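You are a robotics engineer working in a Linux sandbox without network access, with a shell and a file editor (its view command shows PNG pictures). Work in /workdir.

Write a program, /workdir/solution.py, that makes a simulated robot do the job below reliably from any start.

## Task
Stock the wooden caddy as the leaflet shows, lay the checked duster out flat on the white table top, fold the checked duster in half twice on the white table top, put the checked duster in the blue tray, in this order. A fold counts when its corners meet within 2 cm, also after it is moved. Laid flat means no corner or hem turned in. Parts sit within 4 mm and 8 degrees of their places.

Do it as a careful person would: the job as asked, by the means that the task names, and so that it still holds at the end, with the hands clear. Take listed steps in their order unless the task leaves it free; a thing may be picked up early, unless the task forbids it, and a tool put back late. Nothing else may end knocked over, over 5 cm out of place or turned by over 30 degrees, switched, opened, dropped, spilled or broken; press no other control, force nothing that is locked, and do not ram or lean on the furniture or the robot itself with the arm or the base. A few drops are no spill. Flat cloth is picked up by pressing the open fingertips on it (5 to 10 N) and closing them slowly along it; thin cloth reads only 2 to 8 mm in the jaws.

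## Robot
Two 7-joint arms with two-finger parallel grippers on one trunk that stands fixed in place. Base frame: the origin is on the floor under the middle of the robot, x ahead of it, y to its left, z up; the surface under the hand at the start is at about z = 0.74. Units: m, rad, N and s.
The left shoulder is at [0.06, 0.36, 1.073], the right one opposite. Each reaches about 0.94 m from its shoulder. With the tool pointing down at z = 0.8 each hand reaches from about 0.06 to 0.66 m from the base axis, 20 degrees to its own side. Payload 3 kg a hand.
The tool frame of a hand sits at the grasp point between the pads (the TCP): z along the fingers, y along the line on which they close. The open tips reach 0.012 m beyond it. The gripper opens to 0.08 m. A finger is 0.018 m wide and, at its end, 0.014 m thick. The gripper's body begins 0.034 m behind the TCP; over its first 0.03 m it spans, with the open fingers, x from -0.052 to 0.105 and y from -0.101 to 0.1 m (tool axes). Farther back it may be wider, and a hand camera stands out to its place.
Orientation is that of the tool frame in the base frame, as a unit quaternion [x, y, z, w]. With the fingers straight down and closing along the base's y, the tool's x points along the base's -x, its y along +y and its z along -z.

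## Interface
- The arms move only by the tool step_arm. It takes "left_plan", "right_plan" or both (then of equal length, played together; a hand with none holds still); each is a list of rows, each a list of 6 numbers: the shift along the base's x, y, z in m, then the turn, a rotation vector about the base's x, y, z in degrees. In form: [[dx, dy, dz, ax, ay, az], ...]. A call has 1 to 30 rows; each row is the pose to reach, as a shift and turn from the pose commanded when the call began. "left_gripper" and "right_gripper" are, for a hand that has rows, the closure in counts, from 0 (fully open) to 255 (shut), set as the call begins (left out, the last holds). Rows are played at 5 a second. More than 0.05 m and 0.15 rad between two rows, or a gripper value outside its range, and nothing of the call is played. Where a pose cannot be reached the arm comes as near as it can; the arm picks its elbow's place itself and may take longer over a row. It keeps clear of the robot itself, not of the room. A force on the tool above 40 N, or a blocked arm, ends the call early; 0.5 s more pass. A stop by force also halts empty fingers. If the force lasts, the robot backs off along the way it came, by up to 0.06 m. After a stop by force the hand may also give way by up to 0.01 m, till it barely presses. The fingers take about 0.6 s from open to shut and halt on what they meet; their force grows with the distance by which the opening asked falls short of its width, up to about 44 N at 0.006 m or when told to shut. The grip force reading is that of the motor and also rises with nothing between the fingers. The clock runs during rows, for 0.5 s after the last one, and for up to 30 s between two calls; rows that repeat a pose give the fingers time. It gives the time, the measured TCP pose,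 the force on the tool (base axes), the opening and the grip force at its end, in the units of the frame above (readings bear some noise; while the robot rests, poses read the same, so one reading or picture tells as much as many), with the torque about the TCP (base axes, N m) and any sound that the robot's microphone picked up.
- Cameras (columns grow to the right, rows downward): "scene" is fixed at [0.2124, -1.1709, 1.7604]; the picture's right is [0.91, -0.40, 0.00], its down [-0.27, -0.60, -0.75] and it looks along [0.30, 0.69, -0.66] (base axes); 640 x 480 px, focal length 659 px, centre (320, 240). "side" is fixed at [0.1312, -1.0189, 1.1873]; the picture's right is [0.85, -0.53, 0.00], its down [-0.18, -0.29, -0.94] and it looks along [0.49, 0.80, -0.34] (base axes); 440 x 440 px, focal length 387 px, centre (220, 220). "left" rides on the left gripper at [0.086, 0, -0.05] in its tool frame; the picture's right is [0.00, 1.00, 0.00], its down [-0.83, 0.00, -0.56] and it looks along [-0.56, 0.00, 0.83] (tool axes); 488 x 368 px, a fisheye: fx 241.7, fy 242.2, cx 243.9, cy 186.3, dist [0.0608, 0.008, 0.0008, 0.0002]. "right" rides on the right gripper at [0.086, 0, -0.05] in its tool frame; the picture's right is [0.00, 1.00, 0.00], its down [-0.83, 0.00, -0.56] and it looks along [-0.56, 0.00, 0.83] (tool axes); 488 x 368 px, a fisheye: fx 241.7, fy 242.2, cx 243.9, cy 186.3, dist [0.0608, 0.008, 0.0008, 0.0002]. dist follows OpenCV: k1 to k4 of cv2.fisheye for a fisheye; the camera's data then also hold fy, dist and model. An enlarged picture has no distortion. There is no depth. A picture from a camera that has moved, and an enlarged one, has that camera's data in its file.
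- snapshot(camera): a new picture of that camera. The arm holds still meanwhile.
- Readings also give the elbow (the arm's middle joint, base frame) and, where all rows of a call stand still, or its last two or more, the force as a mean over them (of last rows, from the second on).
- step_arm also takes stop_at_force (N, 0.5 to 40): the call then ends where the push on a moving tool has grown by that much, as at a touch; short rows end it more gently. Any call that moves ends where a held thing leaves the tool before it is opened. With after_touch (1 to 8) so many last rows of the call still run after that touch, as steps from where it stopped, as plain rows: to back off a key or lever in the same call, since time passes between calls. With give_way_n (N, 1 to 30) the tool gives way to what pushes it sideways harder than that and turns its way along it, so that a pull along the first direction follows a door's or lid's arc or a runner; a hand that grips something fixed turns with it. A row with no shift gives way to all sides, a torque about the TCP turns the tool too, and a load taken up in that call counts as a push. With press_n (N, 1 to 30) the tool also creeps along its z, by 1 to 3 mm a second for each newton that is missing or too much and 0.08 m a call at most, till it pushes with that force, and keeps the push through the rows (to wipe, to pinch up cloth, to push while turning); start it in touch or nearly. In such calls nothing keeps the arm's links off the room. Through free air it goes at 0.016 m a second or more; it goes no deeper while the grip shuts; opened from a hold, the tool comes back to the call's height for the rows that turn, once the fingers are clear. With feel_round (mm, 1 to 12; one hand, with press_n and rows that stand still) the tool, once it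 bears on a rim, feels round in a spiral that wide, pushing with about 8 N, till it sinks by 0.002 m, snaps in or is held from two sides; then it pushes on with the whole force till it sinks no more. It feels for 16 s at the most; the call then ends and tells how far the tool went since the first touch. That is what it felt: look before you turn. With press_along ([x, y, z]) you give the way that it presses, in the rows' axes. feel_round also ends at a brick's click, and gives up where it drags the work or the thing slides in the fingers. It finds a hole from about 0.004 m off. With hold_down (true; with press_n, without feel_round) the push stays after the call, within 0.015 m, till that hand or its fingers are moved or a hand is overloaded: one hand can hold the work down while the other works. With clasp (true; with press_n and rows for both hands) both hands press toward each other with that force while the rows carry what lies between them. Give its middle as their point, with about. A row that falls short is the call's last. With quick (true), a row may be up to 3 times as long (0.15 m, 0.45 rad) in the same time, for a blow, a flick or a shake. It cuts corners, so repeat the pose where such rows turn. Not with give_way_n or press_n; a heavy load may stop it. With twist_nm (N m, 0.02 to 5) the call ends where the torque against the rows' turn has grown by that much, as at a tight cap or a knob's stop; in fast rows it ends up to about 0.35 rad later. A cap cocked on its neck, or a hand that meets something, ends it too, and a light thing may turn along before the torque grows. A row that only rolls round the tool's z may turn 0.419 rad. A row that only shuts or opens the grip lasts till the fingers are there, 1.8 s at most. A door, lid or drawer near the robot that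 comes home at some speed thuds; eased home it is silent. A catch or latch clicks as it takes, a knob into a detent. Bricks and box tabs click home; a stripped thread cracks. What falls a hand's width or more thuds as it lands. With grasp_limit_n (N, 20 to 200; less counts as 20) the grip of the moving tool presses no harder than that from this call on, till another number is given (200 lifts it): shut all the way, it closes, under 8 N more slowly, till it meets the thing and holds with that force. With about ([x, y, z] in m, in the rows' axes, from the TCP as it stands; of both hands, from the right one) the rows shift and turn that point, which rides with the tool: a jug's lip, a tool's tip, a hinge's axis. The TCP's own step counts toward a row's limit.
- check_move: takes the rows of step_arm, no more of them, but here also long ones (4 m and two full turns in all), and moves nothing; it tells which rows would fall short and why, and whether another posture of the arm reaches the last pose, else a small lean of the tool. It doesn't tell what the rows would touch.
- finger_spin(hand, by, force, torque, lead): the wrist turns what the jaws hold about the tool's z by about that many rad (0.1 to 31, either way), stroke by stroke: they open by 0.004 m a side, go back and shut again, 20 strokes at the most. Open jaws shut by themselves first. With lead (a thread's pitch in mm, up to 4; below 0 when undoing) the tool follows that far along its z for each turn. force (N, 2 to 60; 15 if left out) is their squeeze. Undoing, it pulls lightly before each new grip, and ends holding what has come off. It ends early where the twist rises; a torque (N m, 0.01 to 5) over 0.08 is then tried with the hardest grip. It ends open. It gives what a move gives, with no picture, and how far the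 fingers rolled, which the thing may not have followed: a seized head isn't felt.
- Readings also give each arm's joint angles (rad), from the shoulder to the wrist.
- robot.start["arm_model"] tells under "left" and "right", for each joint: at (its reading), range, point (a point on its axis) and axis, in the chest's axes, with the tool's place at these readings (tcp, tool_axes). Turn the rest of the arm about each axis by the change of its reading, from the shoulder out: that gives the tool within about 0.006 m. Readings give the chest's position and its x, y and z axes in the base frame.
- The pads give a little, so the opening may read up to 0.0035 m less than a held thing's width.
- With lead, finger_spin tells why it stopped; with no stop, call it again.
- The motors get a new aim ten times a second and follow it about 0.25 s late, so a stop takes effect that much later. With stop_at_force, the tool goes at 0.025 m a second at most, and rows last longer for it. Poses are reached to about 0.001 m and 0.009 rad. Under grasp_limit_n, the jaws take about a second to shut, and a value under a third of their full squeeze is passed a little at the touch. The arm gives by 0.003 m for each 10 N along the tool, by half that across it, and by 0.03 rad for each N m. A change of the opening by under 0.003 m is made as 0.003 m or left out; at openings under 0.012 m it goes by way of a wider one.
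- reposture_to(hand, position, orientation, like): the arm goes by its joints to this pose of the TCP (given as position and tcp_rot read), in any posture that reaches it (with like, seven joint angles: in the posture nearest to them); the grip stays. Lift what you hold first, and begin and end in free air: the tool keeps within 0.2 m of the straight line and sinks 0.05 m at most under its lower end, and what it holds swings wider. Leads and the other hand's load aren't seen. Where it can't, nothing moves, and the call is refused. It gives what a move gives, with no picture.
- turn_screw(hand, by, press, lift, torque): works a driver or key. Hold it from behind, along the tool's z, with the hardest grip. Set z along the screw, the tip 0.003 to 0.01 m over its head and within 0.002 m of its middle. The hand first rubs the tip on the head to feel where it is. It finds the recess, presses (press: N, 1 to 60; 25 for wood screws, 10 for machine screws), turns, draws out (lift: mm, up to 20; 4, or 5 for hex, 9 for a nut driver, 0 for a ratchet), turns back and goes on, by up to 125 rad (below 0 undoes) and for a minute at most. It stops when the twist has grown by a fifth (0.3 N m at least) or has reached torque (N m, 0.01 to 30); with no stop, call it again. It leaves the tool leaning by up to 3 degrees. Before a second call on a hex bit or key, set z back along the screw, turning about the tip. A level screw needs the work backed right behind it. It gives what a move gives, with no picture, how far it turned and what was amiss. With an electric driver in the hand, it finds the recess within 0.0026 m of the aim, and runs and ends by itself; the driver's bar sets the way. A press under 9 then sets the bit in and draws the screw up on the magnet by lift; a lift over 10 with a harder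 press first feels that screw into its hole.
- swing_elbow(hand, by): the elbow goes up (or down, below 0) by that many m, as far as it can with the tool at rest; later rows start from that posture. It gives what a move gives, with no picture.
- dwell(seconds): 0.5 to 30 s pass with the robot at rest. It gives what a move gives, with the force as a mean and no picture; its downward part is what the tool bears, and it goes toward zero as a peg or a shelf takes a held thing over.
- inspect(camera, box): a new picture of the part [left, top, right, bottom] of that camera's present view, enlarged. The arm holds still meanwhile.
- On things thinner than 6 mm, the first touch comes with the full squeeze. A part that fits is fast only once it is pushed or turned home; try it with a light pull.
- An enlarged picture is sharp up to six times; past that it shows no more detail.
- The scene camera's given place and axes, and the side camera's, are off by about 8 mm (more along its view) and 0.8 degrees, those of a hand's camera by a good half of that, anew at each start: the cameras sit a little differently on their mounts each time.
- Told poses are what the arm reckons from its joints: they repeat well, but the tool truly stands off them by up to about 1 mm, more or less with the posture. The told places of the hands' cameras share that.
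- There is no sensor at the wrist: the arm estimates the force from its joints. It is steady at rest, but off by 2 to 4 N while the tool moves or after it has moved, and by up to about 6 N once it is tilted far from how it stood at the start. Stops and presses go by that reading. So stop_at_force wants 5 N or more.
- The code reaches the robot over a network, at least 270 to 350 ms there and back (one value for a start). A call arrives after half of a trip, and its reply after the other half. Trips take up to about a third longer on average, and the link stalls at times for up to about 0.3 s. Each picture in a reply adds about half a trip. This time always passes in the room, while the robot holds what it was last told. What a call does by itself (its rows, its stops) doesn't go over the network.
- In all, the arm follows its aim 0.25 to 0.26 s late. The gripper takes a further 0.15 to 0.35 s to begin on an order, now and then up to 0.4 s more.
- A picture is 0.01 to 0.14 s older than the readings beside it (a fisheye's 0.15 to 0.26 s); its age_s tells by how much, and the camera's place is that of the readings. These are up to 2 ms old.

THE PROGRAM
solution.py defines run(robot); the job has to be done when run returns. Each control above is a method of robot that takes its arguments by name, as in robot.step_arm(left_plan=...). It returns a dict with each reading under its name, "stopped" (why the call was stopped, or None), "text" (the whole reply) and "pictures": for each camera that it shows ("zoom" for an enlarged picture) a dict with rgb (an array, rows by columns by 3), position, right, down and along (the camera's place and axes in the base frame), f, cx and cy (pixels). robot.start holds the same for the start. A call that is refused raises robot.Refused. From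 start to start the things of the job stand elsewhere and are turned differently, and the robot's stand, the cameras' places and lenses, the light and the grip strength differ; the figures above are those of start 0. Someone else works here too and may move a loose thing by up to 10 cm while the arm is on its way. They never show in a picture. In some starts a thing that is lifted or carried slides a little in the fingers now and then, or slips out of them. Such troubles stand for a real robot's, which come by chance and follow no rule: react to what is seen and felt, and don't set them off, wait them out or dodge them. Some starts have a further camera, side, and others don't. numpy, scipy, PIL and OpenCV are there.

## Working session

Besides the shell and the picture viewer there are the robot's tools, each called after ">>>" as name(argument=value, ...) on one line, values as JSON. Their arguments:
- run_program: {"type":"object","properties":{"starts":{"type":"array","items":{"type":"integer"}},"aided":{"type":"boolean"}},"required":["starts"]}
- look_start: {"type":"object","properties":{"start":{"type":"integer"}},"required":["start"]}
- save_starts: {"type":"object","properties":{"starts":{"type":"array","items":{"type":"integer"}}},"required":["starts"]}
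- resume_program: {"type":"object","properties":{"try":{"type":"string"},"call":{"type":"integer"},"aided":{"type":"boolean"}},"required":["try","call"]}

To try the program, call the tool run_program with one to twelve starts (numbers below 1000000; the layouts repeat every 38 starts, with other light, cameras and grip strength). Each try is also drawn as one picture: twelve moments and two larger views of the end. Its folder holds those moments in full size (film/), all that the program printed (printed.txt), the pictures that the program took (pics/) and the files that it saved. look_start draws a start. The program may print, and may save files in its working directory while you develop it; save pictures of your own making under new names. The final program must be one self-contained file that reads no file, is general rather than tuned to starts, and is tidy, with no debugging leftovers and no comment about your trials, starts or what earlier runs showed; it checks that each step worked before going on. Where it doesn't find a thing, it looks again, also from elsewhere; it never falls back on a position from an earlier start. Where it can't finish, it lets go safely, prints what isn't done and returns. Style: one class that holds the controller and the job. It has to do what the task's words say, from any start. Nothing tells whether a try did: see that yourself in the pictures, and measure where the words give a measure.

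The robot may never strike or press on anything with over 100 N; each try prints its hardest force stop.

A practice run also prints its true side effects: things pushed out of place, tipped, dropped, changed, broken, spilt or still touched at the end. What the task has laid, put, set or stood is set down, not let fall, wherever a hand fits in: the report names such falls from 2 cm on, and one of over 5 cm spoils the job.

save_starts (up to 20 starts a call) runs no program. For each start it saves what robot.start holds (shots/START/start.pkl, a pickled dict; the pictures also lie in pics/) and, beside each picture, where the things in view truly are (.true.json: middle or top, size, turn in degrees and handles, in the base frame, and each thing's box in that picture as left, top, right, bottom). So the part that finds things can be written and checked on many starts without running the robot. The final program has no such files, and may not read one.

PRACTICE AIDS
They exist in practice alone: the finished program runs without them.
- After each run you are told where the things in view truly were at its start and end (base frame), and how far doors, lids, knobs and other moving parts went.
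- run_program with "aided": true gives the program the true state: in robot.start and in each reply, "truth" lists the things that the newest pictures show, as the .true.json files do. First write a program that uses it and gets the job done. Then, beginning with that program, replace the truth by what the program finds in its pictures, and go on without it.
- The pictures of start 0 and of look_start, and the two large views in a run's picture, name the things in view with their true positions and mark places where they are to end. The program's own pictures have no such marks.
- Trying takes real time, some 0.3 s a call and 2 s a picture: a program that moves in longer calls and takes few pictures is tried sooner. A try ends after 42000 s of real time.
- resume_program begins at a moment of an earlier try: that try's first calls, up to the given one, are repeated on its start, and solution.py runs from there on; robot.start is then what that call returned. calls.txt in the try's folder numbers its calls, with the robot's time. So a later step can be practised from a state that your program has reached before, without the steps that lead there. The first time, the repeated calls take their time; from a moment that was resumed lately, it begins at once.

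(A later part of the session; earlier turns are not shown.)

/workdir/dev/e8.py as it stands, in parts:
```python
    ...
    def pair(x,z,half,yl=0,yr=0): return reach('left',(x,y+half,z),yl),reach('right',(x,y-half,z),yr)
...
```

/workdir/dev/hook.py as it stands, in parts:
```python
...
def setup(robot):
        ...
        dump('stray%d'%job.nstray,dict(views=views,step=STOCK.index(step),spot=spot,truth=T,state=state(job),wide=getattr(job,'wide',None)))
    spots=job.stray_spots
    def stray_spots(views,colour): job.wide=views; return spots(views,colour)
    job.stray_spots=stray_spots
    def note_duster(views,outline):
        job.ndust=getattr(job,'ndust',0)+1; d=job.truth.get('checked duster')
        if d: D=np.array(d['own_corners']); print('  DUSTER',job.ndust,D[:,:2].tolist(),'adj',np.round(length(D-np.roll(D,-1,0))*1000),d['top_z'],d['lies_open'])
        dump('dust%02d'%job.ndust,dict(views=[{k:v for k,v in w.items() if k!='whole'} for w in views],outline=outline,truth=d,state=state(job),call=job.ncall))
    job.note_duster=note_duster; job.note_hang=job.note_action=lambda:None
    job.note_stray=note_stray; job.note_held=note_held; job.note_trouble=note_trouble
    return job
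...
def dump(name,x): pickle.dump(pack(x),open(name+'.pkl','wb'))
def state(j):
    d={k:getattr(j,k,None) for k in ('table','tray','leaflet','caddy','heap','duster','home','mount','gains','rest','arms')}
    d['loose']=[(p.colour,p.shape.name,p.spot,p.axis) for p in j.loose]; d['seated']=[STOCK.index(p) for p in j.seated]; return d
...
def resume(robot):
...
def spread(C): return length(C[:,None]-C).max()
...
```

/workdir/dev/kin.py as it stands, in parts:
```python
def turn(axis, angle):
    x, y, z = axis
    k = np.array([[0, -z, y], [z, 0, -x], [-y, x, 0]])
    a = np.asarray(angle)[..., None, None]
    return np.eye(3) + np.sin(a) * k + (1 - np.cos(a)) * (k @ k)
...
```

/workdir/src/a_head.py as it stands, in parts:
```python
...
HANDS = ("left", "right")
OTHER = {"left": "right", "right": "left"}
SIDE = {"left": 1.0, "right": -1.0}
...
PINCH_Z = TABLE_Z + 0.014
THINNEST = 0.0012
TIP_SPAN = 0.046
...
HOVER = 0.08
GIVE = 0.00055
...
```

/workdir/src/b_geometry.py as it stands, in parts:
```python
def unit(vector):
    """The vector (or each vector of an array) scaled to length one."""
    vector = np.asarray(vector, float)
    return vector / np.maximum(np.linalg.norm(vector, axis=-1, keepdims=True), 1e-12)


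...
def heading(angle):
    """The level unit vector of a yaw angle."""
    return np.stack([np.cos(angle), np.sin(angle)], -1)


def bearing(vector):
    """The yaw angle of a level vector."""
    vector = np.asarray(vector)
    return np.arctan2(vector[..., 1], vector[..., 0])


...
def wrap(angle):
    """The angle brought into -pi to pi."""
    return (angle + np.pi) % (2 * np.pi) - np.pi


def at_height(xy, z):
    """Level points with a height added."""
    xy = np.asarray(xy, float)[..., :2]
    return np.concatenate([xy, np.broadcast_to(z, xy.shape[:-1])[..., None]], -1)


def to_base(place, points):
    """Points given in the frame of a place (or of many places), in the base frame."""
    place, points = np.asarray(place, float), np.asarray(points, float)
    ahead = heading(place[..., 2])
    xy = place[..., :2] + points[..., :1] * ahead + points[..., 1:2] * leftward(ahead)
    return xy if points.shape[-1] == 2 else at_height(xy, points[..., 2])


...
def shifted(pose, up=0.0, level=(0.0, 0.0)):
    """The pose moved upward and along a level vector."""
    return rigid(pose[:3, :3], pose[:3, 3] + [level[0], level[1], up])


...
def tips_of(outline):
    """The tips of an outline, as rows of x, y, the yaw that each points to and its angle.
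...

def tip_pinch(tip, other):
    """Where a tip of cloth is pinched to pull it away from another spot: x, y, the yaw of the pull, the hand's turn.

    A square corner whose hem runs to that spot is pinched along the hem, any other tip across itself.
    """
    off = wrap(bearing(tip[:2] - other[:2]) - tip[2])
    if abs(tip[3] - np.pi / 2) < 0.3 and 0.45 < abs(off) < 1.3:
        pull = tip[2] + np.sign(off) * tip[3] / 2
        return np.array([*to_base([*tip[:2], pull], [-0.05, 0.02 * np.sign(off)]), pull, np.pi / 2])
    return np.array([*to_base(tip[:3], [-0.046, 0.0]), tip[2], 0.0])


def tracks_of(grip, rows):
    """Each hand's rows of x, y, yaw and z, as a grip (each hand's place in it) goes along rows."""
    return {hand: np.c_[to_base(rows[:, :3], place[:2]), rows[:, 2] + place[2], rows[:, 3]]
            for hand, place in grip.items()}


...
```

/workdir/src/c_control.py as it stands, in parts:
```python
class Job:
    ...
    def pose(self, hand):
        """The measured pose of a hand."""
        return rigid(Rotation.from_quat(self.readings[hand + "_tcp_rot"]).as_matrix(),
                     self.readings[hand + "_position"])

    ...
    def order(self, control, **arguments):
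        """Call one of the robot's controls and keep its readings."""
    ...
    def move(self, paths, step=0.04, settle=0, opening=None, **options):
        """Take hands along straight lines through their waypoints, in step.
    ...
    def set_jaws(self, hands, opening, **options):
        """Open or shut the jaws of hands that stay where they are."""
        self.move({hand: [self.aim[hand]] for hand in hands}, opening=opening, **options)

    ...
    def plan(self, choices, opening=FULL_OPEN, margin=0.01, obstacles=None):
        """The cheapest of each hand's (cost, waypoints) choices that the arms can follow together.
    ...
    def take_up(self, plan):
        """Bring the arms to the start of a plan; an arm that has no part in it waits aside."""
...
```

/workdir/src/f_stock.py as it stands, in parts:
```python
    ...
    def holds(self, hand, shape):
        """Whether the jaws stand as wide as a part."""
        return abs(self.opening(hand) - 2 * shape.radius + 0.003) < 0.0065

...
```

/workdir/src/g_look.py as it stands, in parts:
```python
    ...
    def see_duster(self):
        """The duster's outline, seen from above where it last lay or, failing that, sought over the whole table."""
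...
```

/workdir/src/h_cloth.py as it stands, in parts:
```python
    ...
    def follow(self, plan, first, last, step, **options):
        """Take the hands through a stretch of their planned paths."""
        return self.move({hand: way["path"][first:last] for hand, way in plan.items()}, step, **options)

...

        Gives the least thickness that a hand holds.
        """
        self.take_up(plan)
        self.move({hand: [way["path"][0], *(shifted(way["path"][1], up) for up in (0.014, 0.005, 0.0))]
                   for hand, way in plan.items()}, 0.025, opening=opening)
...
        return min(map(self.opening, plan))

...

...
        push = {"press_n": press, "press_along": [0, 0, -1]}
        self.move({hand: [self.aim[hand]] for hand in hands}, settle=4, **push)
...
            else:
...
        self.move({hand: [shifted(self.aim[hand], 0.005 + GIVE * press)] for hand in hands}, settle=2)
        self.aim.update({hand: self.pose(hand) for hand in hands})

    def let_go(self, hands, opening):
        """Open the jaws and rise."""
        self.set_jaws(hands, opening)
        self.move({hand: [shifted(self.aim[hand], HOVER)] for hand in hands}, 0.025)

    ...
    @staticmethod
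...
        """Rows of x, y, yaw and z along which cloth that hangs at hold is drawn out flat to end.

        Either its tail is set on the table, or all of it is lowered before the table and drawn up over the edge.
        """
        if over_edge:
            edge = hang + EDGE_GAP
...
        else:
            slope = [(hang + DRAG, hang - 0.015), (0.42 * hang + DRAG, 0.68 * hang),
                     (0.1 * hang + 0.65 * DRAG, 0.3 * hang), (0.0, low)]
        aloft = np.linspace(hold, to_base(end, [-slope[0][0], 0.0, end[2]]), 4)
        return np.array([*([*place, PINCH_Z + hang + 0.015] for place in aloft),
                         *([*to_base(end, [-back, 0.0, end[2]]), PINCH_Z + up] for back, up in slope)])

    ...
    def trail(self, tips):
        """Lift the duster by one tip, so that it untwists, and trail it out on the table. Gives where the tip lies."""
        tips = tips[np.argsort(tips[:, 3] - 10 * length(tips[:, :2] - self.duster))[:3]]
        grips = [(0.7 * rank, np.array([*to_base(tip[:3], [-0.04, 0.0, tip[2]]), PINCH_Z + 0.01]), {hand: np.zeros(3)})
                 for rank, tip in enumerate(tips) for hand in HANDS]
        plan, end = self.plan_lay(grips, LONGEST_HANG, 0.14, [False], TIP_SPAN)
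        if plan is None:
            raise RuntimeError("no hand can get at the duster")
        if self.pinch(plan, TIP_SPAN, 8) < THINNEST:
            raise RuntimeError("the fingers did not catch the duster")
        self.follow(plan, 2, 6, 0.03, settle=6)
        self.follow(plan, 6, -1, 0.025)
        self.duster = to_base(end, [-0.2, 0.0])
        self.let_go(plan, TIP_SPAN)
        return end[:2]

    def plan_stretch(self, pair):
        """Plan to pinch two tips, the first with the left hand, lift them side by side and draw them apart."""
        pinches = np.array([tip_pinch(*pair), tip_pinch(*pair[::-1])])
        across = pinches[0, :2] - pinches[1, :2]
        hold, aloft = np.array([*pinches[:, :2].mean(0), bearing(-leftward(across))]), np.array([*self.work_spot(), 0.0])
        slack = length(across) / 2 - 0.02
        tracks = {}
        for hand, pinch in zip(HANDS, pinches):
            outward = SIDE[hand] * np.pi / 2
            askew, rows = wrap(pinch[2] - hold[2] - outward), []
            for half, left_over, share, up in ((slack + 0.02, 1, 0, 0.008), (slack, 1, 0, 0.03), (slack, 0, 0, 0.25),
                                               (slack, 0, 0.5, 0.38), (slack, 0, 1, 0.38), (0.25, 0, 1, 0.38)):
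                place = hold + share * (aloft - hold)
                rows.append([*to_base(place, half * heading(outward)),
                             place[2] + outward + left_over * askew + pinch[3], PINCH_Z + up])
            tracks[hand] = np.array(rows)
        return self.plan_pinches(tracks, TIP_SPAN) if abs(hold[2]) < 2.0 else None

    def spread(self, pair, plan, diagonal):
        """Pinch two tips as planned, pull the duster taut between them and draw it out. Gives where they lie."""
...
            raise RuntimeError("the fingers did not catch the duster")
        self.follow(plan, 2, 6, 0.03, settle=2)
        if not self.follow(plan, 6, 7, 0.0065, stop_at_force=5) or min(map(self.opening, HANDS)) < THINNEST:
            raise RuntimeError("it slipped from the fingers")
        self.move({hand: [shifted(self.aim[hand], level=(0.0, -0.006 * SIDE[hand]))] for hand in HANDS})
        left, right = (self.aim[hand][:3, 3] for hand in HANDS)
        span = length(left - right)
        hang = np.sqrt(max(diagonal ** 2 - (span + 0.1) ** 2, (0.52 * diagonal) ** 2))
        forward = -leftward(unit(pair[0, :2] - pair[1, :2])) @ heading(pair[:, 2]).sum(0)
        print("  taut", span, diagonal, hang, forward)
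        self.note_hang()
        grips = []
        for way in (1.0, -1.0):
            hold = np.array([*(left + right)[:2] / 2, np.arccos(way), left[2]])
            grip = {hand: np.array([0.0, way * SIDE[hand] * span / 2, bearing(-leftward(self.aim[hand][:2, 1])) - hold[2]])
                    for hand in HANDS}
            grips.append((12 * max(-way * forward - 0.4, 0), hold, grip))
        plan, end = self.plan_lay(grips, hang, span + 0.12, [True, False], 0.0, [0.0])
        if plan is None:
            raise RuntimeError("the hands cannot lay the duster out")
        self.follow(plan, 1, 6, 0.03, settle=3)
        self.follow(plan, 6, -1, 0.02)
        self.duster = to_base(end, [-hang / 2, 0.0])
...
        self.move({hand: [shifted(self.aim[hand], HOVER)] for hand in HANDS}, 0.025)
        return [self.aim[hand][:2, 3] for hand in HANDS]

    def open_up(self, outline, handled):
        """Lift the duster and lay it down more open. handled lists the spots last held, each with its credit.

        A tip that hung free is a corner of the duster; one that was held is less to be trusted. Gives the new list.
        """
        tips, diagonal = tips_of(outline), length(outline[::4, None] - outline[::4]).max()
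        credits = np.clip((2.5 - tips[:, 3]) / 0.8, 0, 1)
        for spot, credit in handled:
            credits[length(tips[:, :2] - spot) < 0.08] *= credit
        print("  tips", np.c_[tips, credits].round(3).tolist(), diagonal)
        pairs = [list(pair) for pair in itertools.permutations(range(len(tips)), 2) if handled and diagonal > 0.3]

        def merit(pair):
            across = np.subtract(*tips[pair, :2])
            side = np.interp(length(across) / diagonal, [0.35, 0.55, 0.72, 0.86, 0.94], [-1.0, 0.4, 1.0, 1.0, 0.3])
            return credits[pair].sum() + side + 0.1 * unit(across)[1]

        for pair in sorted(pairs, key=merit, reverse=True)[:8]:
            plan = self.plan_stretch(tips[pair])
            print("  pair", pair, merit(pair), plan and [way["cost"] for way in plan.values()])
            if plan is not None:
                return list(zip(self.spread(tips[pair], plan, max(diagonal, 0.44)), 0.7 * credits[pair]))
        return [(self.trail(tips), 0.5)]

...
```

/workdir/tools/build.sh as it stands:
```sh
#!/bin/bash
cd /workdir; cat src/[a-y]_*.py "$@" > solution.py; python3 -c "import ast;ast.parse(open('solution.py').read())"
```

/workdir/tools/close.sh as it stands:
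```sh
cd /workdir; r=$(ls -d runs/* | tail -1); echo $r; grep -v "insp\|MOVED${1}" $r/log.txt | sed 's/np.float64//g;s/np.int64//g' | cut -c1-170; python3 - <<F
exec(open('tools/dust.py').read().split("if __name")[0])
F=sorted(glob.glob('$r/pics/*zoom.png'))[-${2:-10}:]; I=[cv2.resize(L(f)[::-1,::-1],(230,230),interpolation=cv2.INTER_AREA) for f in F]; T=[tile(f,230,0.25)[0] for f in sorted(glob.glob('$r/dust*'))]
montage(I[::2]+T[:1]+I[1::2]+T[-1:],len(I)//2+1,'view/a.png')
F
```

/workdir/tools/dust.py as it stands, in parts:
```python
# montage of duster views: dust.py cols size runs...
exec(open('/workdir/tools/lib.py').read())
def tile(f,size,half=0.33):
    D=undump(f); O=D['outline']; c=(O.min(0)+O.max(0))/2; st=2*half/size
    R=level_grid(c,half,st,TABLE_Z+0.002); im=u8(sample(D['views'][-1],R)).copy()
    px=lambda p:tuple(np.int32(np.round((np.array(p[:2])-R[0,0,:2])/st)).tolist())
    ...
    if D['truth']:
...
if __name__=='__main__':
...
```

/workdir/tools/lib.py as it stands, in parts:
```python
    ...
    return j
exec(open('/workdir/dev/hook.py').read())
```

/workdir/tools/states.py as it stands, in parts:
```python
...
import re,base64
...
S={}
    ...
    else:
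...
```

View /workdir/view/a.png

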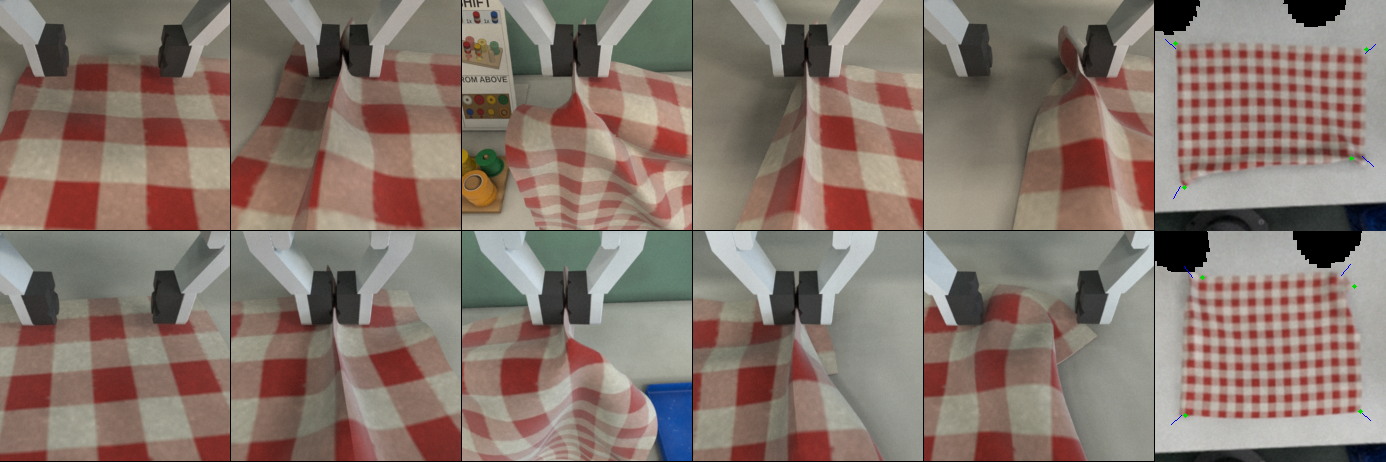

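```bash
cd /workdir && python3 - <<'E'
p='/workdir/src/h_cloth.py'; s=open(p).read()
old=s[s.index('    def pinch(self'):s.index('    def let_go')]
s=s.replace(old,'''    def pinch(self, plan, opening, press, slack=0.0):
        """Pinch up cloth where a plan comes down, first sliding each hand inward by slack.

        Gives the least thickness that a hand holds.
        """
        self.take_up(plan)
        self.move({hand: [way["path"][0], *(shifted(way["path"][1], up) for up in (0.014, 0.005, 0.0))]
                   for hand, way in plan.items()}, 0.025, opening=opening)
        self.bear_down(plan, press, *([self.apart(-slack)] if slack else []), 0.0)
        return min(map(self.opening, plan))

    def apart(self, distance):
        """For each hand, the level shift by a distance away from the other."""
        return {hand: distance * unit((self.aim[hand] - self.aim[OTHER[hand]])[:2, 3]) for hand in HANDS}

    def bear_down(self, hands, press, *actions):
        """Press the fingertips on the cloth, act and ease off. An action is an opening, or each hand's stroke."""
        push = {"press_n": press, "press_along": [0, 0, -1]}
        self.move({hand: [self.aim[hand]] for hand in hands}, settle=4, **push)
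        for action in actions:
            if isinstance(action, dict):
                self.move({hand: [shifted(self.aim[hand], level=action[hand])] for hand in hands}, 0.008, **push)
            else:
                self.set_jaws(hands, action, grasp_limit_n=200, **push)
            self.note_action()
        self.move({hand: [shifted(self.aim[hand], 0.005 + GIVE * press)] for hand in hands}, settle=2)
        self.aim.update({hand: self.pose(hand) for hand in hands})

''')
s=s.replace('''        if self.pinch(plan, TIP_SPAN, 8) < THINNEST:
            raise RuntimeError("the fingers did not catch the duster")
        self.follow(plan, 2, 6, 0.03, settle=2)''','''        if self.pinch(plan, TIP_SPAN, 8, 0.005 * (tip_pinch(*pair)[3] + tip_pinch(*pair[::-1])[3])) < THINNEST:
            raise RuntimeError("the fingers did not catch the duster")
        self.follow(plan, 2, 6, 0.03, settle=2)''')
s=s.replace('''        self.bear_down(HANDS, TIP_SPAN, 7, {hand: 0.028 * unit(self.aim[hand][:2, 3] - end[:2]) for hand in HANDS})
''','''        self.move({hand: [shifted(self.aim[hand], -0.031, 0.75 * inward), shifted(self.aim[hand], -0.032, inward)]
                   for hand, inward in self.apart(-0.045).items()}, 0.008)
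        self.bear_down(HANDS, 7, TIP_SPAN, self.apart(0.066))
''')
s=s.replace("slope = [(edge + 0.05, hang), (edge + 0.05, 0.03), (edge, 0.012), (0.0, 0.012)]","slope = [(edge + 0.05, hang), (edge + 0.05, 0.04), (edge, low), (0.0, low)]").replace("0.3 * hang), (0.0, 0.012)]","0.3 * hang), (0.0, low)]").replace("def lay_track(hold, end, hang, over_edge):","def lay_track(hold, end, hang, over_edge, low=0.035):")
open(p,'w').write(s)
p='/workdir/dev/hook.py'; s=open(p).read()
s=s.replace("job.note_hang=lambda:None","job.note_hang=job.note_action=lambda:None"); open(p,'w').write(s)
E
cat > dev/c15.py <<'E'
def run(robot):
    job=resume(robot)
    def pics(b=[134,108,354,328]):
        for h in HANDS: job.order('inspect',camera=h,box=b)
        print('   ',job.truth['checked duster']['own_corners'])
    try:
        O,V=job.see_duster(); T=tips_of(O); T=T[np.argsort(-T[:,0])[:2]]; T=T[np.argsort(-T[:,1])]
        bd=job.bear_down
        def bear(hands,press,*a):
            if press==7: pics()
            bd(hands,press,*a); pics()
        job.bear_down=bear; job.note_hang=pics
        job.spread(T,job.plan_stretch(T),0.5); job.see_duster()
    except Exception: traceback.print_exc(file=sys.stdout)
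    dump('state',state(job))
E
tools/build.sh dev/hook.py dev/states.py dev/c15.py
```

```text
(no output)
```

>>> resume_program(try="042_start0", call=288, aided=true)

```text
start 0: the program ran to its end; ended at 651 s after 32 calls; force stops 0; side effects: none; picture: runs/046_start0/film.png
truly, at the start (base frame, m): wooden caddy middle [0.66, 0.216, 0.78], turned -86.0 degrees; white sleeving spool middle [0.523, 0.24, 0.762], turned -17.0 degrees; red sleeving spool middle [0.424, 0.304, 0.762], turned -158.0 degrees; yellow sleeving spool middle [0.492, 0.041, 0.762], turned -63.0 degrees; green sleeving spool middle [0.713, 0.41, 0.762], turned 6.0 degrees; blue terminal pot middle [0.446, 0.237, 0.764], turned -117.0 degrees; red terminal pot middle [0.526, 0.165, 0.764], turned -179.0 degrees; yellow terminal pot middle [0.65, 0.507, 0.764], turned 78.0 degrees; amber tape roll middle [0.53, 0.38, 0.749], turned -110.0 degrees; amber tape roll middle [0.468, 0.496, 0.749], turned 65.0 degrees; amber tape roll middle [0.574, 0.499, 0.749], turned 162.0 degrees; checked duster middle [0.627, -0.164, 0.765], its own corners [[0.549, -0.064, 0.743], [0.617, -0.151, 0.741], [0.72, -0.239, 0.741], [0.623, -0.098, 0.775]], 17% lying open; white table top top [0.723, -0.097, 0.74], turned -88.0 degrees; tray top [0.619, -0.489, 0.744], turned -104.0 degrees; blue tray middle [0.619, -0.489, 0.757], turned -104.0 degrees; caddy leaflet middle [0.916, 0.292, 0.873], turned -89.0 degrees
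truly, at the end (base frame, m): wooden caddy middle [0.664, 0.212, 0.78], turned -89.0 degrees; white sleeving spool middle [0.699, 0.304, 0.78], turned -11.0 degrees; red sleeving spool middle [0.699, 0.243, 0.78], turned -161.0 degrees; yellow sleeving spool middle [0.7, 0.181, 0.78], turned -67.0 degrees; green sleeving spool middle [0.7, 0.12, 0.78], turned -27.0 degrees; blue terminal pot middle [0.636, 0.306, 0.77], turned -95.0 degrees; red terminal pot middle [0.636, 0.248, 0.77], turned 171.0 degrees; yellow terminal pot middle [0.636, 0.193, 0.77], turned -13.0 degrees; amber tape roll middle [0.634, 0.123, 0.767], turned -139.0 degrees; amber tape roll middle [0.634, 0.124, 0.786], turned 20.0 degrees; amber tape roll middle [0.635, 0.124, 0.805], turned 122.0 degrees; checked duster middle [0.605, -0.208, 0.742], its own corners [[0.751, 0.003, 0.741], [0.446, -0.007, 0.741], [0.466, -0.417, 0.741], [0.741, -0.364, 0.741]], 95% lying open; white table top top [0.723, -0.097, 0.74], turned -88.0 degrees; tray top [0.596, -0.644, 0.744], turned -88.0 degrees
```

```bash
/workdir/tools/close.sh '\|repo\|snap' 8
```

```text
runs/046_start0
  DUSTER 1 [[0.734, 0.006], [0.421, -0.012], [0.483, -0.375], [0.721, -0.409]] adj [314. 369. 242. 415.] 0.77 0.84
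#5 598.7/7 step  l n6 p[0.7066, -0.0453, 0.7625] f[-0.4, -0.1, 0.7] w0.0456 r n6 p[0.6981, -0.3532, 0.7621] f[-0.2, -1.0, 0.3] w0.0456  
#6 600.5/10 step  l n5 p[0.7068, -0.0452, 0.7536] f[-1.4, -0.3, 6.9] w0.0458 r n5 p[0.6988, -0.3533, 0.7546] f[-1.4, -0.9, 5.7] w0.0456  press_n 
#7 601.7/13 step  l n2 p[0.7072, -0.0603, 0.7535] f[-0.9, 1.2, 5.4] w0.0458 r n2 p[0.7006, -0.3377, 0.7549] f[-0.7, -3.2, 6.6] w0.0456  press_n 
#8 604.9/21 step  l n1 p[0.7079, -0.0611, 0.7533] f[-1.8, 0.9, 8.3] w0.0022 r n1 p[0.7004, -0.3365, 0.7545] f[-0.2, -0.3, 8.2] w0.002  press_n 
#9 606.4/25 step  l n3 p[0.7064, -0.0606, 0.7573] f[-0.9, -1.2, -1.0] w0.0022 r n3 p[0.699, -0.3377, 0.7592] f[0.0, -0.4, 0.2] w0.002  
    [[0.735, -0.031, 0.741], [0.428, -0.008, 0.741], [0.486, -0.378, 0.763], [0.722, -0.381, 0.741]]
#12 612.1/40 step  l n20 p[0.5485, -0.0801, 1.1339] f[-1.7, -0.7, 0.5] w0.0022 r n20 p[0.5482, -0.3477, 1.134] f[-0.5, -0.6, 0.9] w0.002  
#13 613.8/45 step  l n18 p[0.5477, -0.069, 1.1338] f[-0.4, -2.9, -1.0] w0.0022 r n18 p[0.5478, -0.3581, 1.1343] f[0.1, 2.0, -0.2] w0.002  stop_at_force stopped in row 4 (
#14 614.9/47 step  l n1 p[0.5477, -0.0741, 1.1338] f[0.2, 0.4, -1.0] w0.0022 r n1 p[0.5484, -0.3526, 1.134] f[0.9, -0.8, 0.0] w0.002  
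  taut 0.2771004691443159 0.5 0.32832184845230267 1.3173956758109975
    [[0.577, -0.079, 1.092], [0.523, -0.023, 0.878], [0.533, -0.411, 0.888], [0.574, -0.342, 1.078]]
  lay 0.67 ['left', 'right'] [ 0.5477 -0.2135  0.      1.1338] [ 0.7292 -0.198   0.0449] True [(0), (2)]
#17 622.1/66 step  l n16 p[0.3205, -0.077, 1.0973] f[0.2, -0.5, -0.8] w0.0022 r n16 p[0.3333, -0.3552, 1.0966] f[0.4, -0.7, 0.1] w0.002  
#18 628.9/84 step  l n30 p[0.586, -0.0649, 0.7894] f[-0.3, -2.0, 0.5] w0.0022 r n30 p[0.5988, -0.3431, 0.7892] f[-0.2, -2.1, 0.3] w0.002  
#19 631.1/90 step  l n7 p[0.7231, -0.0594, 0.7894] f[-1.4, -1.2, -0.4] w0.0022 r n7 p[0.736, -0.3369, 0.7893] f[-0.7, -1.5, 0.8] w0.002  
#20 633.5/97 step  l n8 p[0.7304, -0.1019, 0.7568] f[-5.3, 13.9, 4.7] w0.0022 r n8 p[0.7359, -0.2998, 0.7577] f[4.6, -15.0, 1.3] w0.002  
    [[0.76, -0.073, 0.741], [0.464, -0.006, 0.741], [0.476, -0.419, 0.741], [0.732, -0.3, 0.74]]
#23 636.3/106 step  l n5 p[0.7293, -0.1011, 0.7554] f[-2.7, 11.5, 5.8] w0.0022 r n5 p[0.7359, -0.2992, 0.7577] f[2.8, -14.8, 6.7] w0.002  press_n 
#24 637.8/110 step  l n1 p[0.7294, -0.1014, 0.7556] f[-1.8, 12.3, 5.1] w0.0456 r n1 p[0.7362, -0.2996, 0.7574] f[4.6, -15.1, 4.8] w0.0462  press_n 
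#25 640.4/117 step  l n9 p[0.721, -0.0393, 0.7545] f[0.2, -5.9, 6.6] w0.0452 r n9 p[0.7385, -0.3544, 0.7568] f[0.1, 4.1, 7.1] w0.0458  press_n 
#26 641.9/120 step  l n3 p[0.7213, -0.0368, 0.7585] f[-0.4, -1.3, -0.1] w0.0458 r n3 p[0.7367, -0.3577, 0.7612] f[-0.4, -1.8, 0.2] w0.0462  
    [[0.751, 0.003, 0.741], [0.446, -0.007, 0.741], [0.466, -0.417, 0.741], [0.741, -0.364, 0.741]]
#29 644.5/123 step  l n4 p[0.7213, -0.037, 0.8391] f[-0.7, -1.8, 0.9] w0.0458 r n4 p[0.7369, -0.358, 0.8412] f[-0.2, -1.1, -1.0] w0.0462  
  DUSTER 2 [[0.751, 0.003], [0.446, -0.007], [0.466, -0.417], [0.741, -0.364]] adj [305. 410. 280. 367.] 0.755 0.95
```

View /workdir/view/a.png

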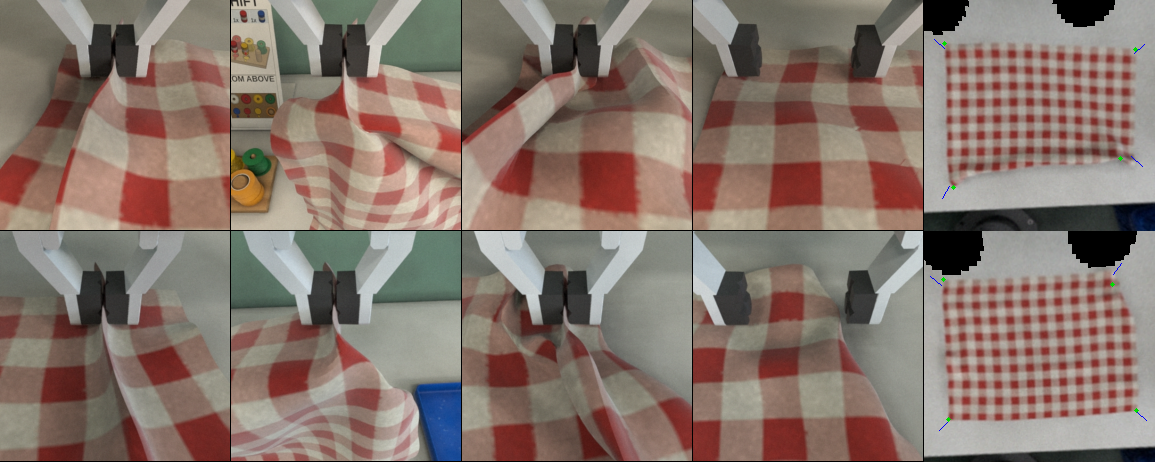

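```bash
cd /workdir && python3 - <<'E'
p='/workdir/src/b_geometry.py'; s=open(p).read()
old=s[s.index('def tip_pinch'):s.index('def tracks_of')]
s=s.replace(old,'''def tip_pinch(tip, other):
    """The place at which a tip of cloth is pinched to pull it away from another spot; it faces the pull.

    A square corner whose hem runs to that spot is pinched across the hem, any other tip across itself.
    """
    off = wrap(bearing(tip[:2] - other[:2]) - tip[2])
    if abs(tip[3] - np.pi / 2) < 0.3 and 0.45 < abs(off) < 1.3:
        pull = tip[2] + np.sign(off) * tip[3] / 2
        return to_base([*tip[:2], pull], [-0.02, 0.047 * np.sign(off), pull])
    return to_base(tip[:3], [-0.046, 0.0, tip[2]])


'''); open(p,'w').write(s)
p='/workdir/src/h_cloth.py'; s=open(p).read()
old=s[s.index('    def pinch(self'):s.index('    def let_go')]
s=s.replace(old,'''    def pinch(self, plan, opening, press):
        """Pinch up cloth where a plan comes down. Gives the least thickness that a hand holds."""
        self.take_up(plan)
        self.move({hand: [way["path"][0], *(shifted(way["path"][1], up) for up in (0.014, 0.005, 0.0))]
                   for hand, way in plan.items()}, 0.025, opening=opening)
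        self.bear_down(plan, 0.0, press)
        return min(map(self.opening, plan))

    def bear_down(self, hands, opening, press, stroke=None):
        """Press the fingertips on the cloth, work the jaws along it, draw it along by a stroke and ease off."""
        push = {"press_n": press, "press_along": [0, 0, -1]}
        self.move({hand: [self.aim[hand]] for hand in hands}, settle=4, **push)
        self.set_jaws(hands, opening, grasp_limit_n=200, **push)
        self.note_action()
        if stroke is not None:
            self.move({hand: [shifted(self.aim[hand], level=stroke)] for hand in hands}, 0.01, **push)
        self.move({hand: [shifted(self.aim[hand], 0.005 + GIVE * press)] for hand in hands}, settle=2)
        self.aim.update({hand: self.pose(hand) for hand in hands})

''')
s=s.replace("TIP_SPAN, 8, 0.005 * (tip_pinch(*pair)[3] + tip_pinch(*pair[::-1])[3]))","TIP_SPAN, 8)").replace(" + pinch[3], PINCH_Z",", PINCH_Z")
old=s[s.index("        self.move({hand: [shifted(self.aim[hand], -0.031"):s.index("        self.move({hand: [shifted(self.aim[hand], HOVER)] for hand in HANDS}, 0.025)\n        return [")]
s=s.replace(old,'''        ahead = heading(end[2])
        self.move({hand: [shifted(self.aim[hand], -0.05, -0.045 * ahead), shifted(self.aim[hand], -0.057, -0.07 * ahead)]
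                   for hand in HANDS}, 0.01)
        self.bear_down(HANDS, TIP_SPAN, 7, 0.1 * ahead)
''')
s=s.replace("low=0.035","low=0.06").replace("(edge + 0.05, 0.04)","(edge + 0.05, low + 0.02)").replace("(span + 0.1) ** 2","(span + 0.06) ** 2")
open(p,'w').write(s)
E
tools/build.sh dev/hook.py dev/states.py dev/c15.py
```

```text
(no output)
```

>>> resume_program(try="042_start0", call=288, aided=true)

```text
start 0: the program ran to its end; ended at 651 s after 30 calls; force stops 0; side effects: none; picture: runs/047_start0/film.png
truly, at the start (base frame, m): wooden caddy middle [0.66, 0.216, 0.78], turned -86.0 degrees; white sleeving spool middle [0.523, 0.24, 0.762], turned -17.0 degrees; red sleeving spool middle [0.424, 0.304, 0.762], turned -158.0 degrees; yellow sleeving spool middle [0.492, 0.041, 0.762], turned -63.0 degrees; green sleeving spool middle [0.713, 0.41, 0.762], turned 6.0 degrees; blue terminal pot middle [0.446, 0.237, 0.764], turned -117.0 degrees; red terminal pot middle [0.526, 0.165, 0.764], turned -179.0 degrees; yellow terminal pot middle [0.65, 0.507, 0.764], turned 78.0 degrees; amber tape roll middle [0.53, 0.38, 0.749], turned -110.0 degrees; amber tape roll middle [0.468, 0.496, 0.749], turned 65.0 degrees; amber tape roll middle [0.574, 0.499, 0.749], turned 162.0 degrees; checked duster middle [0.627, -0.164, 0.765], its own corners [[0.549, -0.064, 0.743], [0.617, -0.151, 0.741], [0.72, -0.239, 0.741], [0.623, -0.098, 0.775]], 17% lying open; white table top top [0.723, -0.097, 0.74], turned -88.0 degrees; tray top [0.619, -0.489, 0.744], turned -104.0 degrees; blue tray middle [0.619, -0.489, 0.757], turned -104.0 degrees; caddy leaflet middle [0.916, 0.292, 0.873], turned -89.0 degrees
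truly, at the end (base frame, m): wooden caddy middle [0.664, 0.212, 0.78], turned -89.0 degrees; white sleeving spool middle [0.699, 0.304, 0.78], turned -11.0 degrees; red sleeving spool middle [0.699, 0.243, 0.78], turned -161.0 degrees; yellow sleeving spool middle [0.7, 0.181, 0.78], turned -67.0 degrees; green sleeving spool middle [0.7, 0.12, 0.78], turned -27.0 degrees; blue terminal pot middle [0.636, 0.306, 0.77], turned -95.0 degrees; red terminal pot middle [0.636, 0.248, 0.77], turned 171.0 degrees; yellow terminal pot middle [0.636, 0.193, 0.77], turned -13.0 degrees; amber tape roll middle [0.634, 0.123, 0.767], turned -139.0 degrees; amber tape roll middle [0.634, 0.124, 0.786], turned 20.0 degrees; amber tape roll middle [0.635, 0.124, 0.805], turned 122.0 degrees; checked duster middle [0.677, -0.224, 0.743], its own corners [[0.767, -0.019, 0.741], [0.549, -0.016, 0.741], [0.552, -0.427, 0.741], [0.781, -0.398, 0.741]], 68% lying open; white table top top [0.723, -0.097, 0.74], turned -88.0 degrees; tray top [0.596, -0.644, 0.744], turned -88.0 degrees
```

```bash
/workdir/tools/close.sh '\|repo\|snap' 8
```

```text
runs/047_start0
  DUSTER 1 [[0.734, 0.006], [0.421, -0.012], [0.483, -0.375], [0.721, -0.409]] adj [314. 369. 242. 415.] 0.77 0.84
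#5 599.2/6 step  l n6 p[0.6773, -0.0161, 0.762] f[-0.9, -0.6, 0.7] w0.0456 r n6 p[0.6686, -0.38, 0.7616] f[0.4, -0.6, 0.9] w0.0456  
#6 601.0/9 step  l n5 p[0.6776, -0.0165, 0.7535] f[0.0, -0.1, 5.6] w0.0456 r n5 p[0.6695, -0.3803, 0.7546] f[-1.3, -0.2, 7.0] w0.0456  press_n 
#7 603.6/15 step  l n1 p[0.6776, -0.017, 0.7535] f[-1.8, -1.1, 7.4] w0.0022 r n1 p[0.6698, -0.3804, 0.7547] f[1.2, -1.3, 6.7] w0.0022  press_n 
#8 605.1/18 step  l n3 p[0.6767, -0.0157, 0.7586] f[0.4, -0.4, 0.1] w0.0022 r n3 p[0.6684, -0.3797, 0.7597] f[-0.4, -1.1, -0.5] w0.0022  
    [[0.721, 0.005, 0.741], [0.441, -0.003, 0.741], [0.51, -0.389, 0.757], [0.706, -0.406, 0.741]]
#11 611.0/34 step  l n20 p[0.5487, -0.0523, 1.1339] f[-0.8, -0.1, 0.1] w0.0022 r n20 p[0.5479, -0.3762, 1.1342] f[-1.0, -1.0, -0.3] w0.0022  
#12 613.1/39 step  l n14 p[0.5486, -0.03, 1.1343] f[-1.5, -2.8, 1.0] w0.0022 r n14 p[0.5483, -0.3993, 1.134] f[-0.3, 1.0, 0.0] w0.0022  stop_at_force stopped in row 5 (le
#13 614.1/41 step  l n1 p[0.5494, -0.0352, 1.1329] f[-1.2, 0.5, 0.7] w0.0022 r n1 p[0.5484, -0.3939, 1.1338] f[0.2, -2.2, 0.9] w0.0022  
  taut 0.35730025188908004 0.5 0.27542784857982383 1.3274762938956162
    [[0.55, -0.012, 1.078], [0.548, -0.01, 0.884], [0.569, -0.418, 0.894], [0.573, -0.399, 1.083]]
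  lay 0.37 ['left', 'right'] [ 0.5484 -0.2146  0.      1.1343] [ 0.6772 -0.2204  0.0449] True [(0), (4)]
#16 621.8/62 step  l n18 p[0.3193, -0.0567, 1.044] f[-0.5, -0.3, -1.1] w0.0022 r n18 p[0.3353, -0.4146, 1.0444] f[0.9, -0.6, 0.4] w0.0022  
#17 628.7/77 step  l n30 p[0.6693, -0.0408, 0.8135] f[-1.6, -0.4, 0.3] w0.0022 r n30 p[0.6848, -0.3994, 0.8139] f[0.1, -1.9, 0.4] w0.0022  
#18 631.5/86 step  l n10 p[0.5998, -0.0444, 0.7573] f[-0.5, -1.3, 2.1] w0.0022 r n10 p[0.6159, -0.4026, 0.7602] f[2.1, -1.4, 4.7] w0.0022  
#19 633.3/92 step  l n5 p[0.6001, -0.0445, 0.7554] f[-1.6, 0.3, 6.6] w0.0022 r n5 p[0.6156, -0.4026, 0.76] f[2.7, -1.4, 6.5] w0.0022  press_n 
#20 635.2/97 step  l n1 p[0.6, -0.045, 0.7552] f[-2.1, 0.3, 7.1] w0.0456 r n1 p[0.6149, -0.4024, 0.7582] f[0.2, -1.3, 4.9] w0.0456  press_n 
#21 638.1/104 step  l n10 p[0.6997, -0.0404, 0.7551] f[-2.7, -0.7, 8.7] w0.0456 r n10 p[0.7152, -0.3978, 0.7581] f[-3.0, -0.5, 7.3] w0.0456  press_n 
#22 639.5/108 step  l n3 p[0.6995, -0.0401, 0.7597] f[-1.4, 0.8, 0.5] w0.0456 r n3 p[0.715, -0.3981, 0.7639] f[-0.2, -1.3, -0.9] w0.0458  
    [[0.767, -0.019, 0.741], [0.549, -0.016, 0.741], [0.552, -0.427, 0.741], [0.781, -0.398, 0.741]]
#25 642.1/113 step  l n4 p[0.6991, -0.0398, 0.8391] f[-0.8, -1.1, 0.8] w0.0456 r n4 p[0.7147, -0.3977, 0.8436] f[0.6, -1.2, -0.3] w0.0458  
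  DUSTER 2 [[0.767, -0.019], [0.549, -0.016], [0.552, -0.427], [0.781, -0.398]] adj [218. 411. 231. 379.] 0.766 0.68
```

View /workdir/view/a.png

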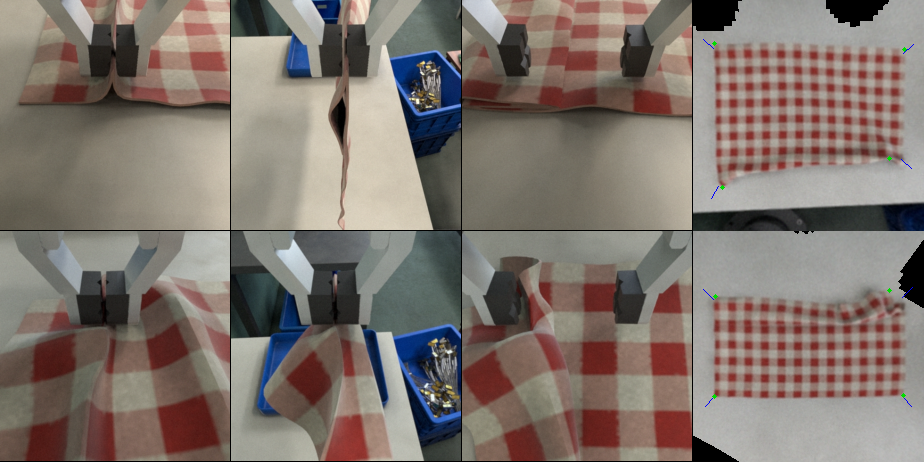

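```bash
cd /workdir && python3 - <<'E'
p='/workdir/src/b_geometry.py'; s=open(p).read()
old=s[s.index('def tip_pinch'):s.index('def tracks_of')]
s=s.replace(old,'''def tip_pinch(tip, other):
    """Where a tip of cloth is pinched to pull it away from another spot: x, y, the yaw of the pull, the hand's turn.

    A square corner whose hem runs to that spot is pinched along the hem, any other tip across itself.
    """
    off = wrap(bearing(tip[:2] - other[:2]) - tip[2])
    if abs(tip[3] - np.pi / 2) < 0.3 and 0.45 < abs(off) < 1.3:
        pull = tip[2] + np.sign(off) * tip[3] / 2
        return np.array([*to_base([*tip[:2], pull], [-0.046, 0.018 * np.sign(off)]), pull, np.pi / 2])
    return np.array([*to_base(tip[:3], [-0.046, 0.0]), tip[2], 0.0])


'''); open(p,'w').write(s)
p='/workdir/src/h_cloth.py'; s=open(p).read()
old=s[s.index('    def pinch(self'):s.index('    def let_go')]
s=s.replace(old,'''    def nudge(self, shifts, step=0.01, **options):
        """Shift hands, each by its own level vector and, if a third number is given, upward."""
        return self.move({hand: [shifted(self.aim[hand], sum(shift[2:]), shift)] for hand, shift in shifts.items()},
                         step, **options)

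    def bear_down(self, hands, press, opening=None, shifts=None):
        """Press the fingertips on the cloth, slide them by shifts and work the jaws along it. The push stays."""
        push = {"press_n": press, "press_along": [0, 0, -1]}
        self.nudge(dict.fromkeys(hands, (0, 0)), settle=4, **push)
        if shifts is not None:
            self.nudge(shifts, **push)
        if opening is not None:
            self.set_jaws(hands, opening, grasp_limit_n=200, **push)
        self.note_action()

    def ease_off(self, hands, press):
        """Take the push off the fingertips."""
        self.nudge(dict.fromkeys(hands, (0, 0, 0.005 + GIVE * press)), 0.02, settle=2)
        self.aim.update({hand: self.pose(hand) for hand in hands})

    def pinch(self, plan, opening, press, shifts=None):
        """Pinch up cloth where a plan comes down. Gives the least thickness that a hand holds."""
        self.take_up(plan)
        self.move({hand: [way["path"][0], *(shifted(way["path"][1], up) for up in (0.014, 0.005, 0.0))]
                   for hand, way in plan.items()}, 0.025, opening=opening)
        self.bear_down(plan, press, 0.0, shifts)
        self.ease_off(plan, press)
        return min(map(self.opening, plan))

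''')
s=s.replace('''        if self.pinch(plan, TIP_SPAN, 8) < THINNEST:
            raise RuntimeError("the fingers did not catch the duster")
        self.follow(plan, 2, 6, 0.03, settle=2)''','''        slack = {hand: -0.01 * pinch[3] * heading(pinch[2])
                 for hand, pinch in zip(HANDS, (tip_pinch(*pair), tip_pinch(*pair[::-1])))}
        if self.pinch(plan, TIP_SPAN, 8, slack) < THINNEST:
            raise RuntimeError("the fingers did not catch the duster")
        self.follow(plan, 2, 6, 0.03, settle=2)''').replace("left_over * askew, PINCH_Z","left_over * askew + pinch[3], PINCH_Z")
old=s[s.index("        ahead = heading(end[2])\n"):s.index("        return [self.aim[hand][:2, 3] for hand in HANDS]")]
s=s.replace(old,"        self.land(heading(end[2]))\n")
s=s.replace('''    def open_up''','''    def land(self, ahead):
        """Set down two held corners in turn, each with a sweep that trails its flap outward, and smooth the hem."""
        left = unit((self.aim["left"] - self.aim["right"])[:2, 3])
        sink = PINCH_Z + 0.005 - self.aim["left"][2, 3]
        self.nudge(dict.fromkeys(HANDS, 0.03 * left), 0.02)
        for hand in HANDS:
            inward = -SIDE[hand] * left
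            self.nudge({hand: at_height(0.04 * inward, sink), OTHER[hand]: 0.04 * inward})
            self.nudge(dict.fromkeys(HANDS, 0.035 * inward))
            self.bear_down([hand], 7, TIP_SPAN)
        self.bear_down(HANDS, 7, shifts={hand: (0.021 * SIDE[hand] - 0.03) * left + 0.03 * ahead for hand in HANDS})
        self.ease_off(HANDS, 7)
        self.nudge(dict.fromkeys(HANDS, (0, 0, HOVER)), 0.025)

    def open_up''')
s=s.replace("(span + 0.06) ** 2","(span + 0.11) ** 2")
open(p,'w').write(s)
E
cat > dev/c15.py <<'E'
def run(robot):
    job=resume(robot)
    def pics(b=[134,108,354,328]):
        for h in HANDS: job.order('inspect',camera=h,box=b)
        print('   ',job.truth['checked duster']['own_corners'])
    try:
        O,V=job.see_duster(); T=tips_of(O); T=T[np.argsort(-T[:,0])[:2]]; T=T[np.argsort(-T[:,1])]
        job.note_action=pics
        job.spread(T,job.plan_stretch(T),0.5); job.see_duster()
    except Exception: traceback.print_exc(file=sys.stdout)
    dump('state',state(job))
E
tools/build.sh dev/hook.py dev/states.py dev/c15.py
```

```text
(no output)
```

>>> resume_program(try="042_start0", call=288, aided=true)

```text
start 0: the program ran to its end; ended at 635 s after 20 calls; force stops 0; side effects: sk cloth is still touched; picture: runs/048_start0/film.png
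truly, at the start (base frame, m): wooden caddy middle [0.66, 0.216, 0.78], turned -86.0 degrees; white sleeving spool middle [0.523, 0.24, 0.762], turned -17.0 degrees; red sleeving spool middle [0.424, 0.304, 0.762], turned -158.0 degrees; yellow sleeving spool middle [0.492, 0.041, 0.762], turned -63.0 degrees; green sleeving spool middle [0.713, 0.41, 0.762], turned 6.0 degrees; blue terminal pot middle [0.446, 0.237, 0.764], turned -117.0 degrees; red terminal pot middle [0.526, 0.165, 0.764], turned -179.0 degrees; yellow terminal pot middle [0.65, 0.507, 0.764], turned 78.0 degrees; amber tape roll middle [0.53, 0.38, 0.749], turned -110.0 degrees; amber tape roll middle [0.468, 0.496, 0.749], turned 65.0 degrees; amber tape roll middle [0.574, 0.499, 0.749], turned 162.0 degrees; checked duster middle [0.627, -0.164, 0.765], its own corners [[0.549, -0.064, 0.743], [0.617, -0.151, 0.741], [0.72, -0.239, 0.741], [0.623, -0.098, 0.775]], 17% lying open; white table top top [0.723, -0.097, 0.74], turned -88.0 degrees; tray top [0.619, -0.489, 0.744], turned -104.0 degrees; blue tray middle [0.619, -0.489, 0.757], turned -104.0 degrees; caddy leaflet middle [0.916, 0.292, 0.873], turned -89.0 degrees
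truly, at the end (base frame, m): wooden caddy middle [0.664, 0.212, 0.78], turned -89.0 degrees; white sleeving spool middle [0.699, 0.304, 0.78], turned -11.0 degrees; red sleeving spool middle [0.699, 0.243, 0.78], turned -161.0 degrees; yellow sleeving spool middle [0.7, 0.181, 0.78], turned -67.0 degrees; green sleeving spool middle [0.7, 0.12, 0.78], turned -27.0 degrees; blue terminal pot middle [0.636, 0.306, 0.77], turned -95.0 degrees; red terminal pot middle [0.636, 0.248, 0.77], turned 171.0 degrees; yellow terminal pot middle [0.636, 0.193, 0.77], turned -13.0 degrees; amber tape roll middle [0.634, 0.123, 0.767], turned -139.0 degrees; amber tape roll middle [0.634, 0.124, 0.786], turned 20.0 degrees; amber tape roll middle [0.635, 0.124, 0.805], turned 122.0 degrees; checked duster middle [0.606, -0.24, 0.753], its own corners [[0.74, -0.071, 0.741], [0.472, -0.024, 0.741], [0.462, -0.431, 0.741], [0.737, -0.384, 0.755]], 82% lying open; white table top top [0.723, -0.097, 0.74], turned -88.0 degrees; tray top [0.596, -0.644, 0.744], turned -88.0 degrees; blue tray middle [0.596, -0.644, 0.757], turned -88.0 degrees; caddy leaflet middle [0.916, 0.292, 0.873], turned -89.0 degrees
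```

```bash
/workdir/tools/close.sh '\|repo\|snap' 8 | tail -21
```

```text
#18 630.0/170 step  l n2 p[0.7107, -0.0296, 0.815] f[0.0, -0.6, 0.4] w0.0022 r n2 p[0.7225, -0.3069, 0.8147] f[-0.7, -1.2, 0.4] w0.0022  
#19 632.2/181 step  l n7 p[0.7118, -0.0689, 0.759] f[0.8, 0.1, 1.5] w0.0022 r n7 p[0.7245, -0.3473, 0.8147] f[-0.2, 0.1, 0.9] w0.0022  
#20 634.6/195 step  l n4 p[0.7133, -0.1001, 0.7594] f[-0.5, -0.6, 0.3] w0.0022 r n4 p[0.7259, -0.3822, 0.815] f[-0.3, 1.4, 0.0] w0.0022  
Traceback (most recent call last):
  File "solution.py", line 1960, in run
    job.spread(T,job.plan_stretch(T),0.5); job.see_duster()
    ~~~~~~~~~~^^^^^^^^^^^^^^^^^^^^^^^^^^^
  File "solution.py", line 1807, in spread
    self.land(heading(end[2]))
    ~~~~~~~~~^^^^^^^^^^^^^^^^^
  File "solution.py", line 1818, in land
    self.nudge(dict.fromkeys(HANDS, 0.035 * inward))
    ~~~~~~~~~~^^^^^^^^^^^^^^^^^^^^^^^^^^^^^^^^^^^^^^
  File "solution.py", line 1637, in nudge
    return self.move({hand: [shifted(self.aim[hand], sum(shift[2:]), shift)] for hand, shift in shifts.items()},
           ~~~~~~~~~^^^^^^^^^^^^^^^^^^^^^^^^^^^^^^^^^^^^^^^^^^^^^^^^^^^^^^^^^^^^^^^^^^^^^^^^^^^^^^^^^^^^^^^^^^^^
  File "solution.py", line 551, in move
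    raise RuntimeError(reply["stopped"] or "a pose was out of reach")
RuntimeError: a pose was out of reach
```

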